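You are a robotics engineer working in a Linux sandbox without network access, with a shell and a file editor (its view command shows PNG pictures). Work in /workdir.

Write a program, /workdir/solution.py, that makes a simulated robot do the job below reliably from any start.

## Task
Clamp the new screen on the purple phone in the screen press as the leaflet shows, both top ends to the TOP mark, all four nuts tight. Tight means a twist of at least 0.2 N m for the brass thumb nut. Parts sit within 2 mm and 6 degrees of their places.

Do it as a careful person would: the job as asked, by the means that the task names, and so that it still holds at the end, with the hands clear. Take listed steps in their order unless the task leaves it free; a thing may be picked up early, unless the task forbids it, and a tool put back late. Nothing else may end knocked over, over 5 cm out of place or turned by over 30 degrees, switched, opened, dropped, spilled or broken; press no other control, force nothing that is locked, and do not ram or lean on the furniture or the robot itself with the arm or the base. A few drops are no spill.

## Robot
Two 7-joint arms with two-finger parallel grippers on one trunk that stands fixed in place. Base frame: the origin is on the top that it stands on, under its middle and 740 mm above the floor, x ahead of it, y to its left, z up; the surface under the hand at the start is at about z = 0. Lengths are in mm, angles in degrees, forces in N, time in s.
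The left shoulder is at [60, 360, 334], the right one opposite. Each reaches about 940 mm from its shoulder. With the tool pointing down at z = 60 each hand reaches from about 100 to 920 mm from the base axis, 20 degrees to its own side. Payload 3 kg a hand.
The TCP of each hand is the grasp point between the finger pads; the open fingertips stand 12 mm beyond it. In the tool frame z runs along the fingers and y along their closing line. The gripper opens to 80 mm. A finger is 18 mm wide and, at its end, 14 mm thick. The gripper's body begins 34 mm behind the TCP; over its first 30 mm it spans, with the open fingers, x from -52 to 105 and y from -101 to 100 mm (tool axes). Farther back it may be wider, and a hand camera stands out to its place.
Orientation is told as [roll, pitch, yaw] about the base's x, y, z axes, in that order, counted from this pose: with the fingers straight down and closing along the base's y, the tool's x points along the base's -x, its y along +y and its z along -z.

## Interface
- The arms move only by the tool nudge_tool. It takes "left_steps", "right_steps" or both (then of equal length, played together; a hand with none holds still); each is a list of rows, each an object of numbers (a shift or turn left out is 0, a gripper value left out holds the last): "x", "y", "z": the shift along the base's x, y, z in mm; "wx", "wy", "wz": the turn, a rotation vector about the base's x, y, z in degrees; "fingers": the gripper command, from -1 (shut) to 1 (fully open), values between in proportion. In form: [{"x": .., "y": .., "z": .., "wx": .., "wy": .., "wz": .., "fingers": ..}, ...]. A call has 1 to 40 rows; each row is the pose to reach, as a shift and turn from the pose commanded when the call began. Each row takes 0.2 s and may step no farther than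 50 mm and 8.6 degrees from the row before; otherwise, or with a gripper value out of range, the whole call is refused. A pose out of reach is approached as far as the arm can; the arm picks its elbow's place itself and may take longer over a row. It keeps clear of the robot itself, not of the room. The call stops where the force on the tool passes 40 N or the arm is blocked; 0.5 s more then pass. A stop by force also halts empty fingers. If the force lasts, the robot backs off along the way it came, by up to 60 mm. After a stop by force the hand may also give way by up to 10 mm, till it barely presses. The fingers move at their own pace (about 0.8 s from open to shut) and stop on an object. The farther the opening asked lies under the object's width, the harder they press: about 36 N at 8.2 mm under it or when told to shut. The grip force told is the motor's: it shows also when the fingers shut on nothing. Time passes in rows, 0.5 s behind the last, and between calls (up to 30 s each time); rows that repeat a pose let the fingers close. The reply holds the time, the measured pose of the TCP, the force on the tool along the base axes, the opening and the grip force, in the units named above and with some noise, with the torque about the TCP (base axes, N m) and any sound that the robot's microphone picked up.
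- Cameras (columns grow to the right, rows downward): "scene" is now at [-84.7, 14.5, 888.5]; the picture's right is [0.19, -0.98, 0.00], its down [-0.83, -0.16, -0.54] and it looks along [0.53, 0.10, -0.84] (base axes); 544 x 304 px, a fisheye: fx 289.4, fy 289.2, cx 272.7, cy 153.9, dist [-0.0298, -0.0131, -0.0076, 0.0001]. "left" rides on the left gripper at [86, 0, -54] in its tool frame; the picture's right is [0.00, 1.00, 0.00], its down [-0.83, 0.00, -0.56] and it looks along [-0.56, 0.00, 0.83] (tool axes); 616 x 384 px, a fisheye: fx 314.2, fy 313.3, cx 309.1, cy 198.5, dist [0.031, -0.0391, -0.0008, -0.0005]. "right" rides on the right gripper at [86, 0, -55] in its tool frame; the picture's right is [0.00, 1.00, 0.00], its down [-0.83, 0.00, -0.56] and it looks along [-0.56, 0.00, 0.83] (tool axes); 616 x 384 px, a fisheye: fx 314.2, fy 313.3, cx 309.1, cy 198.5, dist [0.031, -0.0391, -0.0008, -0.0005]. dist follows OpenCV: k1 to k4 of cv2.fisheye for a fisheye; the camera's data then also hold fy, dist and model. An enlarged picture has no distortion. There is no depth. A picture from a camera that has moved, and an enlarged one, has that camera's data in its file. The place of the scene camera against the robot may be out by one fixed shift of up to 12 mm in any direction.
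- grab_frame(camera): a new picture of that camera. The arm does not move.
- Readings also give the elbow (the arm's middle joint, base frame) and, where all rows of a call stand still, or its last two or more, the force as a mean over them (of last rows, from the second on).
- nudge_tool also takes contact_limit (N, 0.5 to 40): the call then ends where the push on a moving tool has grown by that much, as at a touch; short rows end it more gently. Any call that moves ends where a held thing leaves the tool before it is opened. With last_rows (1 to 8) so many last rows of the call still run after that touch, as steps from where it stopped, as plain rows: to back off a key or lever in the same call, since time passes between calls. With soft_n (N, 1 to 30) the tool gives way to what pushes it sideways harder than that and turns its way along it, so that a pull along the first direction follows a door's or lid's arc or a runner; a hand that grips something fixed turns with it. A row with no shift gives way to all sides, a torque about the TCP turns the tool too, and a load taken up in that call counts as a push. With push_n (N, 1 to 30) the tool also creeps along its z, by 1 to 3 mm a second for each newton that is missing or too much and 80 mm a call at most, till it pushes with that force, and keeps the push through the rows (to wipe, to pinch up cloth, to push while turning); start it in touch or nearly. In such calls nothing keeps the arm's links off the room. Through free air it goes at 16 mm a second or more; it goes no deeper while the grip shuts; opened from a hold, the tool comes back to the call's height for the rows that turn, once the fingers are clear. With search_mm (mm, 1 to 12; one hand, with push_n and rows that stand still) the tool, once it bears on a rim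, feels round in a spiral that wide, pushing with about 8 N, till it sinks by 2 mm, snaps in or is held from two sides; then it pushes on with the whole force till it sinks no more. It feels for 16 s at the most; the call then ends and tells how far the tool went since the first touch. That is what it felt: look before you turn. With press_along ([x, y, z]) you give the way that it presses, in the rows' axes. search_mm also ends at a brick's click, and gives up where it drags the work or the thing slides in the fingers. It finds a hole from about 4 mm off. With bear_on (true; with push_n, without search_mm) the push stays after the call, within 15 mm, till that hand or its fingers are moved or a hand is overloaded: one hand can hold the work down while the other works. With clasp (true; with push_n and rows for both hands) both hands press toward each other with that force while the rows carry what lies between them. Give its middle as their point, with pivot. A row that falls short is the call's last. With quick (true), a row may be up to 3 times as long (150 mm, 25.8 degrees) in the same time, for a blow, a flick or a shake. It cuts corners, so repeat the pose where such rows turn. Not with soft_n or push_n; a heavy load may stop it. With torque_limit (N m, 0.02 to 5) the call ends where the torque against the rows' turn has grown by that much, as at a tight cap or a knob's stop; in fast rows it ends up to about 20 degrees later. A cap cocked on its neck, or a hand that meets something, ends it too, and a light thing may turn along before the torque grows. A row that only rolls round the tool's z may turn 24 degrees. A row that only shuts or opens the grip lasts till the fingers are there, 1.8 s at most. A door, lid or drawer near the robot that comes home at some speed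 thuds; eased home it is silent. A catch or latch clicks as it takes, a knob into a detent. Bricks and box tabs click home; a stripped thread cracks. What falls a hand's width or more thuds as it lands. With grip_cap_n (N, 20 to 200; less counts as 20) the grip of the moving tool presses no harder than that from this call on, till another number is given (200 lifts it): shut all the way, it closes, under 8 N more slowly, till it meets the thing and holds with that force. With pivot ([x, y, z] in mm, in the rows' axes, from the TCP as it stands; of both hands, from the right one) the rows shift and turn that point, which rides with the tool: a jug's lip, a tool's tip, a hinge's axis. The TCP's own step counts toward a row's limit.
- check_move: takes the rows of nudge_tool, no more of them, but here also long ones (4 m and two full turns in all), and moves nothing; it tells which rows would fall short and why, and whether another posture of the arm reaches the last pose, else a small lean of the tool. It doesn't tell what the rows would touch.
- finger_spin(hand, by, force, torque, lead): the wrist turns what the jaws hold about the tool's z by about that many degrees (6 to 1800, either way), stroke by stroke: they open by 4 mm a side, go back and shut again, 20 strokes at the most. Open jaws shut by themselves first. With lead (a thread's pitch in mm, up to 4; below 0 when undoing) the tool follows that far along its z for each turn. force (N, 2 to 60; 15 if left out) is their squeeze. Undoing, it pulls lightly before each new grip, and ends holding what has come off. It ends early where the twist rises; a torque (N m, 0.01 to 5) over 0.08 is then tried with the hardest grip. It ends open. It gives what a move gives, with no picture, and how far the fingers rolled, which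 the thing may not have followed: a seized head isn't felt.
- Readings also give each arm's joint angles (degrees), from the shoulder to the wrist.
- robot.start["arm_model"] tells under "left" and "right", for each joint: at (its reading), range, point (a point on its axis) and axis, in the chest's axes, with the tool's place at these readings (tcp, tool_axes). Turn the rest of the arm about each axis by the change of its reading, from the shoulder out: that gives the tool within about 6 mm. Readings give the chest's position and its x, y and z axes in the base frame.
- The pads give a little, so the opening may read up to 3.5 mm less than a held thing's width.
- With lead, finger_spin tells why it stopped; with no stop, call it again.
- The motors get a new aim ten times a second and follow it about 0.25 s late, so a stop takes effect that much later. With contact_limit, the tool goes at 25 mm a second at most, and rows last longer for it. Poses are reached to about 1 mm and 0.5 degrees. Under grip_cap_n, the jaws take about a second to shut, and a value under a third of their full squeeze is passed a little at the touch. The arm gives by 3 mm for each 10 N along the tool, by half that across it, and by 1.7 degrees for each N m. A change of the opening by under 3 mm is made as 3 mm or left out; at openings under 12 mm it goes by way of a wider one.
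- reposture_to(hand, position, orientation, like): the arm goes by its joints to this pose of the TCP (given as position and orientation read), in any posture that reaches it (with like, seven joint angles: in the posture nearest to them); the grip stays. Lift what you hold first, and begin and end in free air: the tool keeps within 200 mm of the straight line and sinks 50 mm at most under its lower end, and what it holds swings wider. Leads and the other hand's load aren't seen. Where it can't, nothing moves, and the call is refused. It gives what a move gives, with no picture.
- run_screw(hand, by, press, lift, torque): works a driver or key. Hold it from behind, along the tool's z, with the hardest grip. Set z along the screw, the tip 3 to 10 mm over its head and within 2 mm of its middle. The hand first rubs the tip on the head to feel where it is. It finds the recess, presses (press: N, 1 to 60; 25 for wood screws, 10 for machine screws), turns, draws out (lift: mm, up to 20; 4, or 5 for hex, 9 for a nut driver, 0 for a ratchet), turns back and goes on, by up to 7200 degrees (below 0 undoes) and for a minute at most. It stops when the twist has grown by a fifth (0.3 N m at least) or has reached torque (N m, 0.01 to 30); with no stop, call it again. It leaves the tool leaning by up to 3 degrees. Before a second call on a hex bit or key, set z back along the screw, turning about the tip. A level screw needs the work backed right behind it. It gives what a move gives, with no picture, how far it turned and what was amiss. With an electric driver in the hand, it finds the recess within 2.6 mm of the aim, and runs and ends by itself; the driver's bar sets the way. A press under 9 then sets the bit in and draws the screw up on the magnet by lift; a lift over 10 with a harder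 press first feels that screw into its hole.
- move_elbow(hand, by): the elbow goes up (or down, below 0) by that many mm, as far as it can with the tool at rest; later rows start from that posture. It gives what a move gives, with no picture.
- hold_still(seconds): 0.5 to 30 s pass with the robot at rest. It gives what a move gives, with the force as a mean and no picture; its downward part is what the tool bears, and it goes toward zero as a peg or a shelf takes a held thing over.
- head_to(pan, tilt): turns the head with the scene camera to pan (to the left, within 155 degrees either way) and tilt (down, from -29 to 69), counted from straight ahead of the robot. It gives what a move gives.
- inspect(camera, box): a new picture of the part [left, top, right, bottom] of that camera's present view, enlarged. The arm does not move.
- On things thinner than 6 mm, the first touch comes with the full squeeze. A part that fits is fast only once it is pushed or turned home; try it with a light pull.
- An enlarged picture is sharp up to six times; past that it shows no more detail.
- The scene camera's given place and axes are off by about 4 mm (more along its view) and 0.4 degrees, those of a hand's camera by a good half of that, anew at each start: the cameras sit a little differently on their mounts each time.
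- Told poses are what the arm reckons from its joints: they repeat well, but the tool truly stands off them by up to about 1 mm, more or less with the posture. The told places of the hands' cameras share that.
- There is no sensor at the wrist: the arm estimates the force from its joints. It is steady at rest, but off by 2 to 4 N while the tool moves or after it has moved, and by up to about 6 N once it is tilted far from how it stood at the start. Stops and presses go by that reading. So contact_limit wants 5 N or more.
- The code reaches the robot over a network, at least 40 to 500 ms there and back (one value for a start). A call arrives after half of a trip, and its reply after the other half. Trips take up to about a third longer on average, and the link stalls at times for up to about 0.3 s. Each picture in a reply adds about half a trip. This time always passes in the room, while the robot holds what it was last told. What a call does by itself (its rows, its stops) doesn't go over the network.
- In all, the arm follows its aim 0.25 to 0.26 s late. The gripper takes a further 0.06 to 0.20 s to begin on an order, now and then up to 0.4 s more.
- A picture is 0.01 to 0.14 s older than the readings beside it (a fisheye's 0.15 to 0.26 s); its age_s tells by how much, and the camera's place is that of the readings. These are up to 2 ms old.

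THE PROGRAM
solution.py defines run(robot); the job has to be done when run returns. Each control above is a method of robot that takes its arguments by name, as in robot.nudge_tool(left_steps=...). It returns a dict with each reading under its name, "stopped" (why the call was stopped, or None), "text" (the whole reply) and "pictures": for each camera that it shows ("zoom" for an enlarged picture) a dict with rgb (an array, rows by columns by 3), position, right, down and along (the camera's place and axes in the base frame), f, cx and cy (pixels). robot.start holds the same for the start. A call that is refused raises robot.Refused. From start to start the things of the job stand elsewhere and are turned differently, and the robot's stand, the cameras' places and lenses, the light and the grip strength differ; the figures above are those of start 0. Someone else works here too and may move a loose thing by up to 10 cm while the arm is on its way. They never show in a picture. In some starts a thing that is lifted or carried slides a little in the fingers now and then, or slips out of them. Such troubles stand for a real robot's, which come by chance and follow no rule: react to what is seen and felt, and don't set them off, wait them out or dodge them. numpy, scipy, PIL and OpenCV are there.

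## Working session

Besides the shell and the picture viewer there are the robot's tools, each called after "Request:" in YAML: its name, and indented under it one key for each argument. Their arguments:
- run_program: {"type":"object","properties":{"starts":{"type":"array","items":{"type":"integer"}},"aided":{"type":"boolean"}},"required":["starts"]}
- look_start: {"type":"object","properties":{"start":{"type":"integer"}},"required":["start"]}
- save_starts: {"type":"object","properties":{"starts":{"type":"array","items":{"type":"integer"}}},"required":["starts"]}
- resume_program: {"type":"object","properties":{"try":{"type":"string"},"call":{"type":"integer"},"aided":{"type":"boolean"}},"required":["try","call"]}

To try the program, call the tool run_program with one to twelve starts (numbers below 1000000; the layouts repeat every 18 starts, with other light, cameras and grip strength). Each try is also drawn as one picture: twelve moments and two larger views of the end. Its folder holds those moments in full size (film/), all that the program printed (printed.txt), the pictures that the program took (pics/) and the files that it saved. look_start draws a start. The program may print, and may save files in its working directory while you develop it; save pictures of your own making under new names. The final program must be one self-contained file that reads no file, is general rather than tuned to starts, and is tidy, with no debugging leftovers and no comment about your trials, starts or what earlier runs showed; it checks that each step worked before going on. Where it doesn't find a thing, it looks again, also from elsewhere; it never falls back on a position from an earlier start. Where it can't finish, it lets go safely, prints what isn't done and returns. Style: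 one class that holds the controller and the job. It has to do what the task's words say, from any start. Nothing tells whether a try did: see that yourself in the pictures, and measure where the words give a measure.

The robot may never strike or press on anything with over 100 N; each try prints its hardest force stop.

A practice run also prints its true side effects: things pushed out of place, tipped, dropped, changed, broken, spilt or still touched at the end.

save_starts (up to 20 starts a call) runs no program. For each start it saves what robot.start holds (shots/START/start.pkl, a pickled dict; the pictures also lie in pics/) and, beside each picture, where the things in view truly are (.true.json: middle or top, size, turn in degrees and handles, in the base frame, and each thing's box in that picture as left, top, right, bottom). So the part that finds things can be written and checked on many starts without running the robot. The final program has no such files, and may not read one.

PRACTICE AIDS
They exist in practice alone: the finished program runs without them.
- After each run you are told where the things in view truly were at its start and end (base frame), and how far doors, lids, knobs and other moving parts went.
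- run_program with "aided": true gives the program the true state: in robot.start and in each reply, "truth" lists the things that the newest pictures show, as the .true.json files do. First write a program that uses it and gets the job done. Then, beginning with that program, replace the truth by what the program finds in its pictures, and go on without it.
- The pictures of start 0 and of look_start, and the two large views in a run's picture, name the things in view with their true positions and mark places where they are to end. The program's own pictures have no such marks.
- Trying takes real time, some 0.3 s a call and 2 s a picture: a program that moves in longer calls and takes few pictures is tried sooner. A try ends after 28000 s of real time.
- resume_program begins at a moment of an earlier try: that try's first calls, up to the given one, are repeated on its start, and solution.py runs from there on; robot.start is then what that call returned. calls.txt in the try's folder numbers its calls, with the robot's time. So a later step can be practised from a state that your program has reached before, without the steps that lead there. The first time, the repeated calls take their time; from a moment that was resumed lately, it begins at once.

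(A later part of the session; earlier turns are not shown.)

```bash
cd /workdir && ls && ls runs | tail -5 && wc -l geo.py vis.py job.py
```

```text
_res.py
ba.pkl
ba.py
ba2.py
bak
bak2
base.py
build.py
cal.pkl
cases.py
dev.py
devtail.py
dv.py
e1.py
e_a.py
e_b.py
e_c.py
e_d.py
e_e.py
e_f.py
e_g.py
e_h.py
e_i.py
e_j.py
e_k.py
exp.py
geo.py
job.py
main.py
mk.py
montage.py
pics
pv.py
rep.py
runs
shots
solution.py
st.py
start0
stats.py
stress.py
summ.py
summ2.py
t1.py
t10.py
t11.py
t12.pkl
t12.py
t13.py
t14.py
t15.py
t15_0.pkl
t15_1.pkl
t15b.py
t15c.py
t2.py
t20.py
t21.py
t22.py
t23.py
t24.py
t25.py
t26.py
t27.py
t28.py
t29.py
t3.py
t30.py
t31.py
t32.py
t33.py
t34.py
t35.py
t36.py
t37.py
t38.py
t39.py
t4.out
t4.py
t40.py
t41.py
t42.pkl
t42.py
t43.py
t44.py
t45.py
t46.py
t47.py
t48.py
t49.py
t5.py
t50.py
t51.py
t52.py
t6.py
t7.py
t8.py
t9.py
tri.py
v
vis.py
025_start2
025_start4
025_start6
025_start7
026_start6
   214 geo.py
   486 vis.py
  1132 job.py
  1832 total
```

```bash
cd /workdir && cat runs/026_start6/log.txt | cut -c1-170 | head -150
```

```text
===== get_bearings [] call 0
   #2 t2 nudge_tool r  p[459.4, -359.9, 269.9] o[0.0, 0.0, 0.1] F[0.4, 1.1, -0.1] w80.0 g0 el[23, -341, 658] q7=-3 q4=151 q3=9
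   #3 t5 nudge_tool r  p[369.4, -359.8, 659.7] o[0.0, 0.0, 0.0] F[1.9, 1.2, 0.2] w80.0 g0 el[-41, -340, 644] q7=-3 q4=100 q3=4
   #5 t9 nudge_tool l  p[459.6, 359.4, 269.7] o[0.0, 0.0, 0.1] F[-0.2, -0.9, -0.3] w80.0 g0 el[24, 388, 657] q7=5 q4=151 q3=-13
   #6 t12 nudge_tool l  p[370.0, 365.4, 629.5] o[0.0, 0.0, 0.1] F[-0.7, 1.7, 0.2] w80.0 g0 el[-55, 401, 637] q7=6 q4=108 q3=-8
   #8 grab_frame {'camera': 'scene'}
   #9 inspect {'camera': 'scene', 'box': [189, 72, 355, 238]}
   #10 inspect {'camera': 'scene', 'box': [116, 75, 276, 235]}
   #11 inspect {'camera': 'scene', 'box': [269, 75, 429, 235]}
   #12 t19 nudge_tool r  p[459.6, -360.1, 269.8] o[0.0, 0.0, 0.1] F[1.8, 1.5, 0.1] w80.0 g0 el[23, -343, 658] q7=-3 q4=151 q3=8
   #14 t23 nudge_tool r  p[308.2, -19.8, 132.9] o[0.0, -0.1, 13.6] F[2.4, 1.0, -0.3] w80.0 g0 el[118, -292, 648] q7=42 q4=153 q3=41
   #15 inspect {'camera': 'right', 'box': [128, 0, 492, 364]}
   #17 t28 nudge_tool r  p[308.6, -19.5, 132.6] o[0.0, 0.0, 98.9] F[1.8, 0.4, -0.3] w80.0 g0 el[120, -292, 648] q7=-43 q4=152 q3=43
   #18 inspect {'camera': 'right', 'box': [127, 0, 492, 364]}
   #20 t32 nudge_tool r  p[308.7, -19.2, 132.4] o[0.0, 0.0, -175.9] F[-0.2, 1.6, -0.7] w80.0 g0 el[121, -292, 648] q7=-128 q4=152 q3=45
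   #21 inspect {'camera': 'right', 'box': [127, 0, 492, 364]}
CAL right d[-0.    1.17 -4.08] r[ 0.04 -0.14 -0.1 ] [312.72 -15.15  16.5 ] yaw -90.1 tilt 0.0 1.0s
  fit get_bearings leaflet 0.71 d[-0.02 -1.26  0.37] r[-0.05 -0.13 -0.16]
STOCK 2.2s 
     phone [272.52 220.21  14.  ] yaw -88.2 tilt 0.0 0.79 TRUE [273.0, 220.0, 14.0] yaw -88.0 tilt 0 
     screen [356.72 220.37  11.  ] yaw -91.9 tilt 0.0 0.87 TRUE [358.0, 220.0, 11.0] yaw -92.0 tilt 0 
     pad [476.51 292.39   8.  ] yaw 159.1 tilt 0.0 0.88 TRUE [476.0, 292.0, 8.0] yaw -21.0 tilt 0 
     bar [ 280.51 -190.47    8.  ] yaw 24.6 tilt 0.0 0.96 TRUE [281.0, -190.0, 8.0] yaw 115.0 tilt 0 
     bar [ 115.9  -109.53    5.  ] yaw 87.2 tilt 0.0 0.96 TRUE [116.0, -109.0, 5.0] yaw 177.0 tilt 0 
     nut [ 428.24 -131.34   10.5 ] yaw -17.4 tilt 0.0 0.79 TRUE [429.0, -131.0, 11.0] yaw 15.0 tilt 0 
     nut [495.66  82.07   7.5 ] yaw -13.6 tilt 0.0 0.80 TRUE [494.0, 82.0, 11.0] yaw -5.0 tilt 0 
     nut [ 381.26 -268.51   10.5 ] yaw -25.1 tilt 0.0 0.82 TRUE [457.0, -262.0, 11.0] yaw -164.0 tilt 0 
     nut [ 456.27 -262.52   10.5 ] yaw -34.1 tilt 0.0 0.84 TRUE [457.0, -262.0, 11.0] yaw -164.0 tilt 0 
     sleeve [484.5  121.06  14.  ] yaw -74.6 tilt 0.0 0.81 TRUE [484.0, 121.0, 14.0] yaw -97.0 tilt 0 
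     sleeve [482.12  20.81  14.  ] yaw -34.3 tilt 0.0 0.81 TRUE [482.0, 21.0, 14.0] yaw -65.0 tilt 0 
     sleeve [472.94 -46.42  14.  ] yaw -7.6 tilt 0.0 0.82 TRUE [473.0, -46.0, 14.0] yaw 31.0 tilt 0 
     sleeve [354.25 103.08  14.  ] yaw -0.2 tilt 0.0 0.87 TRUE [354.0, 103.0, 14.0] yaw 75.0 tilt 0
STOCK 1.4s 
     screen [356.63 220.41  11.  ] yaw -91.9 tilt 0.0 0.87 TRUE [358.0, 220.0, 11.0] yaw -92.0 tilt 0 
     pad [476.51 292.36   8.  ] yaw 159.1 tilt 0.0 0.90 TRUE [476.0, 292.0, 8.0] yaw -21.0 tilt 0 
     sleeve [482.02  20.75  14.  ] yaw -21.2 tilt 0.0 0.82 TRUE [482.0, 21.0, 14.0] yaw -65.0 tilt 0
STOCK 1.8s 
     nut [ 428.24 -131.35   10.5 ] yaw 2.2 tilt 0.0 0.84 TRUE [429.0, -131.0, 11.0] yaw 15.0 tilt 0 
     sleeve [473.01 -46.42  14.  ] yaw -8.8 tilt 0.0 0.84 TRUE [473.0, -46.0, 14.0] yaw 31.0 tilt 0 
     washer [ 327.1  -325.11   11.5 ] yaw 52.2 tilt 0.0 0.84 TRUE [328.0, -325.0, 12.0] yaw -90.0 tilt 0 
     washer [ 267.12 -325.06   11.5 ] yaw 122.6 tilt 0.0 0.85 TRUE [268.0, -325.0, 12.0] yaw -90.0 tilt 0 
     washer [ 327.17 -280.07   11.5 ] yaw 94.3 tilt 0.0 0.85 TRUE [328.0, -280.0, 12.0] yaw -90.0 tilt 0 
     washer [ 267.22 -280.04   11.5 ] yaw 124.0 tilt 0.0 0.88 TRUE [268.0, -280.0, 12.0] yaw -90.0 tilt 0
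===== g ['phone', array([0., 0.])] call 21
   #23 t42 nudge_tool r  p[272.8, 220.2, 134.6] o[-0.1, 0.1, 89.8] F[1.5, 1.7, 0.3] w80.0 g0 el[194, -179, 570] q7=-7 q4=112 q3=28
   #24 inspect {'camera': 'right', 'box': [165, 9, 456, 300]}
STOCK 1.6s 
     phone [272.45 219.38  14.  ] yaw -88.1 tilt 0.0 0.99 TRUE [273.0, 220.0, 14.0] yaw -88.0 tilt 0 
     screen [357.49 219.58  11.  ] yaw -92.0 tilt 0.0 0.93 TRUE [358.0, 220.0, 11.0] yaw -92.0 tilt 0
PLAN True phone direct right cost 0.52 pick [272.45 219.38  23.8 ] yaw 91.9 lean [0. 0.] put [312.72 -15.15  30.3 ] yaw 89.9 lean [ 0. -0.]
   #28 t48 nudge_tool r  p[272.5, 219.1, 49.5] o[0.0, -0.2, 91.7] F[1.5, 2.1, 0.1] w71.0 g0 el[215, -148, 528] q7=-5 q4=110 q3=23
   #29 inspect {'camera': 'right', 'box': [118, 0, 502, 384]}
  fit sight_again phone 0.83 d[ 0.06  0.21 -0.51] r[ 0.07 -0.04  0.  ]
  fit sight_again phone 0.78 d[ 0.1   0.12 -0.14] r[0.01 0.01 0.03]
   #30 t52 nudge_tool r {'contact_limit': 8} p[272.3, 219.0, 23.7] o[0.0, -0.2, 91.7] F[2.3, 2.3, 1.0] w71.0 g0 el[219, -138, 513] q7=-4 q4=109 q3=22
FELT d[-0.21 -0.34 -0.1 ] r[ 0.2   0.01 -0.2 ]
   #31 t53 nudge_tool r {'grip_cap_n': 200} p[272.4, 219.0, 23.7] o[-0.1, -0.3, 91.7] F[2.1, 1.5, 1.8] w63.6 g24 el[219, -138, 513] q7=-4 q4=109 q3=22
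   #32 t55 nudge_tool r  p[272.4, 219.3, 59.1] o[-0.1, -0.3, 91.7] F[1.3, 0.2, -1.9] w63.6 g25 el[213, -152, 534] q7=-5 q4=111 q3=24
   #34 t60 nudge_tool r  p[312.1, -15.5, 54.3] o[-0.1, 0.0, 89.7] F[1.0, 0.7, -0.8] w63.6 g24 el[196, -254, 611] q7=-18 q4=149 q3=21
   #35 inspect {'camera': 'right', 'box': [118, 0, 502, 384]}
  fit sight_in_hand phone 0.68 d[ 0.81  0.61 -0.7 ] r[ 0.01 -0.38 -0.07]
INHAND phone d[ 0.81  0.61 -0.7 ] r[ 0.01 -0.38 -0.07] now [  1.09   0.51 -10.4 ] yaw -179.9 tilt 0.1
  fit sight_press press 0.80 d[-0.25  0.23 -0.09] r[-0.02  0.03 -0.04]
PRESS d[-0.25  0.23 -0.09] r[-0.02  0.03 -0.04]
   #36 t62 nudge_tool r  p[313.1, -15.2, 55.2] o[-0.1, 0.0, 89.8] F[1.2, 1.0, -0.4] w63.6 g24 el[196, -255, 612] q7=-18 q4=149 q3=21
   #37 t66 nudge_tool r {'contact_limit': 8} p[313.3, -15.9, 30.7] o[-0.2, -0.2, 89.8] F[1.0, 1.1, 2.7] w63.6 g24 el[212, -239, 597] q7=-14 q4=148 q3=16
FELT d[0.33 0.1  1.38] r[ 0.31 -0.12  0.04]
   #38 inspect {'camera': 'right', 'box': [118, 0, 502, 384]}
  fit sight_in_hand phone 0.72 d[-0.14 -0.02 -0.14] r[ 0.03 -0.07 -0.15]
INHAND phone d[-0.14 -0.02 -0.14] r[ 0.03 -0.07 -0.15] now [  0.96   0.49 -10.55] yaw 180.0 tilt 0.2
   #39 t68 nudge_tool r  p[313.3, -16.1, 29.4] o[-0.1, -0.1, 89.8] F[1.0, 0.4, 0.9] w70.6 g0 el[213, -239, 596] q7=-14 q4=148 q3=16
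   #40 t71 nudge_tool r  p[312.7, -16.0, 95.1] o[-0.1, -0.1, 89.8] F[1.3, 2.6, -1.0] w70.6 g0 el[162, -276, 632] q7=-26 q4=151 q3=29
   #42 t73 nudge_tool r  p[312.6, -15.0, 135.6] o[0.3, 0.2, 90.3] F[0.5, 0.8, -1.1] w79.6 g0 el[120, -290, 647] q7=-35 q4=151 q3=34
   #43 inspect {'camera': 'right', 'box': [126, 0, 491, 364]}
  fit sight_press press 0.82 d[-0.1   0.18 -0.26] r[-0.03 -0.02 -0.02]
PRESS d[-0.1   0.18 -0.26] r[-0.03 -0.02 -0.02]
SEAT phone d[0.27 0.38 0.51] r[ 0.33 -0.36 -0.1 ]
===== g ['screen', array([0., 0.])] call 43
   #45 t76 nudge_tool r  p[357.4, 219.5, 131.0] o[-0.1, 0.0, 90.1] F[2.4, 0.5, -0.4] w79.6 g0 el[229, -180, 548] q7=-14 q4=103 q3=28
   #46 inspect {'camera': 'right', 'box': [164, 9, 456, 301]}
STOCK 1.5s 
     screen [357.37 220.15  11.  ] yaw -92.1 tilt 0.0 0.99 TRUE [358.0, 220.0, 11.0] yaw -92.0 tilt 0 
     pad [479.4  303.13  -2.96] yaw 159.1 tilt 3.3 1.10 TRUE [476.0, 292.0, 8.0] yaw -21.0 tilt 0
PLAN True screen direct right cost 0.37 pick [357.37 220.15  21.5 ] yaw 87.9 lean [ 0. -0.] put [312.72 -15.15  36.  ] yaw 89.9 lean [ 0. -0.]
   #50 t81 nudge_tool r  p[357.6, 219.8, 49.7] o[0.0, 0.1, 88.2] F[2.1, 2.1, 1.3] w70.6 g0 el[246, -154, 506] q7=-10 q4=102 q3=23
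   #51 inspect {'camera': 'right', 'box': [119, 0, 503, 384]}
  fit sight_again screen 0.85 d[ 0.05  0.45 -0.5 ] r[-0.04 -0.59  0.03]
  fit sight_again screen 0.87 d[0.08 0.08 0.01] r[0.01 0.   0.02]
   #52 t86 nudge_tool r {'contact_limit': 8} p[358.2, 220.5, 21.9] o[0.0, 0.1, 88.2] F[2.1, 1.9, -0.7] w70.6 g0 el[251, -145, 489] q7=-9 q4=100 q3=22
FELT d[0.78 0.15 0.4 ] r[-0.1   0.    0.28]
   #53 t87 nudge_tool r {'grip_cap_n': 22} p[357.4, 220.2, 21.7] o[0.0, 0.1, 87.8] F[2.4, 1.7, -0.3] w63.0 g24 el[251, -145, 490] q7=-8 q4=100 q3=22
   #54 t89 nudge_tool r  p[357.7, 220.1, 59.5] o[0.0, 0.1, 87.8] F[1.1, 2.0, -1.3] w63.0 g24 el[244, -157, 512] q7=-10 q4=102 q3=24
   #56 t94 nudge_tool r  p[313.2, -15.6, 52.1] o[0.0, 0.2, 89.9] F[1.2, 0.9, 0.0] w63.0 g24 el[202, -256, 609] q7=-16 q4=149 q3=22
   #57 inspect {'camera': 'right', 'box': [118, 0, 502, 384]}
  fit sight_in_hand screen 0.87 d[-0.14  0.28  0.03] r[-0.01 -0.01  0.09]
INHAND screen d[-0.14  0.28  0.03] r[-0.01 -0.01  0.09] now [  0.03   0.27 -10.67] yaw -179.8 tilt 0.1
  fit sight_press press 0.80 d[0.03 0.1  0.14] r[-0.01 -0.01 -0.07]
PRESS d[0.03 0.1  0.14] r[-0.01 -0.01 -0.07]
   #58 t96 nudge_tool r  p[313.2, -14.5, 52.8] o[0.0, 0.2, 89.9] F[1.7, 0.0, 0.3] w63.0 g24 el[202, -256, 609] q7=-16 q4=148 q3=23
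   #59 t99 nudge_tool r {'contact_limit': 8} p[312.9, -14.4, 37.1] o[0.0, 0.2, 89.9] F[0.8, 1.7, -0.6] w63.0 g23 el[212, -246, 600] q7=-14 q4=148 q3=19 STOP stopped in ro
FELT d[-0.13  0.66  1.66] r[-0.09 -0.    0.25]
   #60 inspect {'camera': 'right', 'box': [118, 0, 502, 384]}
  fit sight_in_hand screen 0.83 d[ 0.28 -0.04  0.02] r[-0.02 -0.05  0.05]
INHAND screen d[ 0.28 -0.04  0.02] r[-0.02 -0.05  0.05] now [  0.31   0.23 -10.65] yaw -179.7 tilt 0.2
   #61 t101 nudge_tool r  p[313.0, -14.4, 37.1] o[0.0, 0.2, 89.9] F[0.7, 1.7, -0.3] w71.0 g0 el[212, -246, 600] q7=-14 q4=148 q3=19
   #62 t104 nudge_tool r  p[313.5, -15.1, 94.7] o[0.0, 0.2, 89.9] F[1.5, 1.8, 1.1] w71.0 g0 el[166, -277, 632] q7=-25 q4=150 q3=31
   #64 t106 nudge_tool r  p[312.2, -14.8, 140.4] o[0.0, 0.2, 89.9] F[0.9, 0.6, -0.9] w80.0 g0 el[115, -292, 649] q7=-35 q4=151 q3=37
   #65 inspect {'camera': 'right', 'box': [126, 0, 491, 365]}
  fit sight_press press 0.83 d[-0.11  0.11 -0.22] r[-0.08 -0.02  0.01]
PRESS d[-0.11  0.11 -0.22] r[-0.08 -0.02  0.01]
SEAT screen d[-0.47  0.09 -0.73] r[-0.19  0.09  0.13]
===== g ['pad', array([0., 0.])] call 65
   #67 t111 nudge_tool r  p[459.2, -359.6, 270.3] o[0.2, -0.2, -0.2] F[2.3, 1.5, 0.0] w80.0 g0 el[23, -326, 657] q7=-6 q4=151 q3=16
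   #68 t114 nudge_tool r  p[370.0, -360.3, 659.2] o[0.2, -0.2, -0.2] F[0.9, 1.0, -0.3] w80.0 g0 el[-40, -321, 643] q7=-6 q4=101 q3=8
   #69 t117 nudge_tool l  p[460.1, 360.0, 270.0] o[0.0, 0.0, 0.0] F[-0.7, 1.0, -0.1] w80.0 g0 el[24, 389, 657] q7=5 q4=151 q3=-14
   #71 t122 nudge_tool l  p[361.5, -31.1, 153.2] o[0.1, 0.2, -69.8] F[-0.4, 0.2, 1.0] w80.0 g0 el[152, 272, 635] q7=-13 q4=138 q3=23
   #72 t127 nudge_tool l  p[313.5, -15.0, 141.0] o[0.0, 0.1, 173.9] F[-0.7, -0.2, 0.0] w80.0 g0 el[134, 283, 643] q7=-125 q4=147 q3=36
   #73 inspect {'camera': 'left', 'box': [128, 0, 494, 366]}
   #75 t131 nudge_tool l  p[312.3, -15.0, 141.7] o[0.0, 0.1, -101.2] F[-2.3, 0.2, 0.4] w80.0 g0 el[130, 281, 643] q7=-42 q4=147 q3=30
   #76 inspect {'camera': 'left', 'box': [129, 0, 494, 365]}
   #78 t136 nudge_tool l  p[312.5, -15.3, 141.7] o[0.1, 0.0, -16.1] F[-1.2, -0.2, 0.4] w80.0 g0 el[128, 279, 643] q7=43 q4=147 q3=25
   #79 inspect {'camera': 'left', 'box': [128, 0, 493, 365]}
CAL left d[ 0.94  0.99 -0.06] r[0.01 0.14 0.08] [313.35 -16.2   16.5 ] yaw -90.2 tilt 0.0 1.4s
   #81 t140 nudge_tool l  p[479.4, 302.9, 116.8] o[0.0, 0.1, -15.1] F[-0.9, -0.5, -0.2] w80.0 g0 el[166, 347, 643] q7=-7 q4=152 q3=2
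   #82 inspect {'camera': 'left', 'box': [164, 8, 458, 301]}
STOCK 0.8s 
     pad [475.92 290.98   8.  ] yaw 159.1 tilt 0.0 1.07 TRUE [476.0, 292.0, 8.0] yaw -21.0 tilt 0
PLAN True pad direct left cost 1.04 pick [475.92 290.98  17.3 ] yaw -20.9 lean [-0. -0.] put [312.72 -15.15  40.8 ] yaw -90.1 lean [-0.  0.]
   #86 t144 nudge_tool l  p[476.1, 290.3, 49.3] o[0.1, -0.1, -20.9] F[-2.3, 1.9, 1.4] w57.0 g0 el[227, 332, 613] q7=-11 q4=151 q3=0
   #87 inspect {'camera': 'left', 'box': [121, 0, 505, 384]}
  fit sight_again pad 0.90 d[ 0.52 -0.08 -0.8 ] r[ 0.27 -0.22  0.02]
  fit sight_again pad 0.93 d[ 0.18  0.06 -0.02] r[-0.01 -0.01  0.02]
   #88 t149 nudge_tool l {'contact_limit': 8} p[475.9, 290.8, 17.4] o[0.1, -0.1, -20.9] F[-1.3, -0.7, 0.8] w57.0 g0 el[256, 328, 593] q7=-11 q4=149 q3=0
FELT d[-0.16 -0.27  0.1 ] r[ 0.06 -0.13  0.01]
   #89 t151 nudge_tool l {'grip_cap_n': 22} p[475.9, 290.8, 17.8] o[0.1, 0.0, -20.9] F[-2.0, -0.6, 0.6] w47.9 g24 el[256, 327, 593] q7=-11 q4=149 q3=-0
   #90 t153 nudge_tool l  p[475.9, 290.8, 58.9] o[0.1, 0.0, -20.9] F[-1.9, 0.7, -0.3] w47.9 g24 el[218, 334, 619] q7=-11 q4=151 q3=0
   #92 t158 nudge_tool l  p[313.1, -15.7, 55.3] o[0.2, 0.1, -90.1] F[-1.7, -0.2, -1.0] w47.9 g24 el[193, 236, 605] q7=-20 q4=145 q3=17
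   #93 inspect {'camera': 'left', 'box': [120, 0, 504, 384]}
  fit sight_in_hand squeezed pad 0.83 d[ 1.1   0.26 -0.23] r[-0.01 -0.29 -0.52]
INHAND pad d[ 1.1   0.26 -0.23] r[-0.01 -0.29 -0.52] now [  1.15   0.55 -10.03] yaw 179.5 tilt 0.3
  fit sight_press press 0.75 d[ 0.24  0.22 -0.16] r[ 0.06 -0.04  0.02]
PRESS d[ 0.24  0.22 -0.16] r[ 0.06 -0.04  0.02]
   #94 t160 nudge_tool l  p[313.4, -14.5, 55.1] o[0.2, 0.1, -89.6] F[-2.6, -0.1, 1.2] w47.9 g24 el[192, 236, 606] q7=-19 q4=145 q3=17
   #95 t163 nudge_tool l {'contact_limit': 8} p[313.6, -15.3, 40.9] o[0.1, 0.0, -89.6] F[-0.6, 0.6, 2.1] w47.9 g24 el[201, 227, 597] q7=-18 q4=144 q3=15
FELT d[ 0.6  -0.39  1.02] r[-0.35  0.05  0.05]
   #96 t164 nudge_tool l  p[313.4, -14.8, 39.9] o[0.1, 0.0, -89.6] F[-0.2, 1.1, -0.7] w56.9 g0 el[201, 226, 597] q7=-18 q4=144 q3=15
   #97 t167 nudge_tool l  p[312.8, -15.3, 95.6] o[0.1, 0.0, -89.6] F[-0.1, -0.3, -0.6] w56.9 g0 el[166, 258, 626] q7=-24 q4=146 q3=22
   #99 t169 nudge_tool l  p[312.4, -15.3, 146.3] o[0.1, 0.0, -89.6] F[-1.2, 0.4, 0.0] w79.8 g0 el[124, 282, 645] q7=-31 q4=147 q3=26
   #100 inspect {'camera': 'left', 'box': [127, 0, 495, 367]}
  fit sight_press press 0.84 d[-0.09 -0.03  0.09] r[ 0.08  0.02 -0.06]
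```

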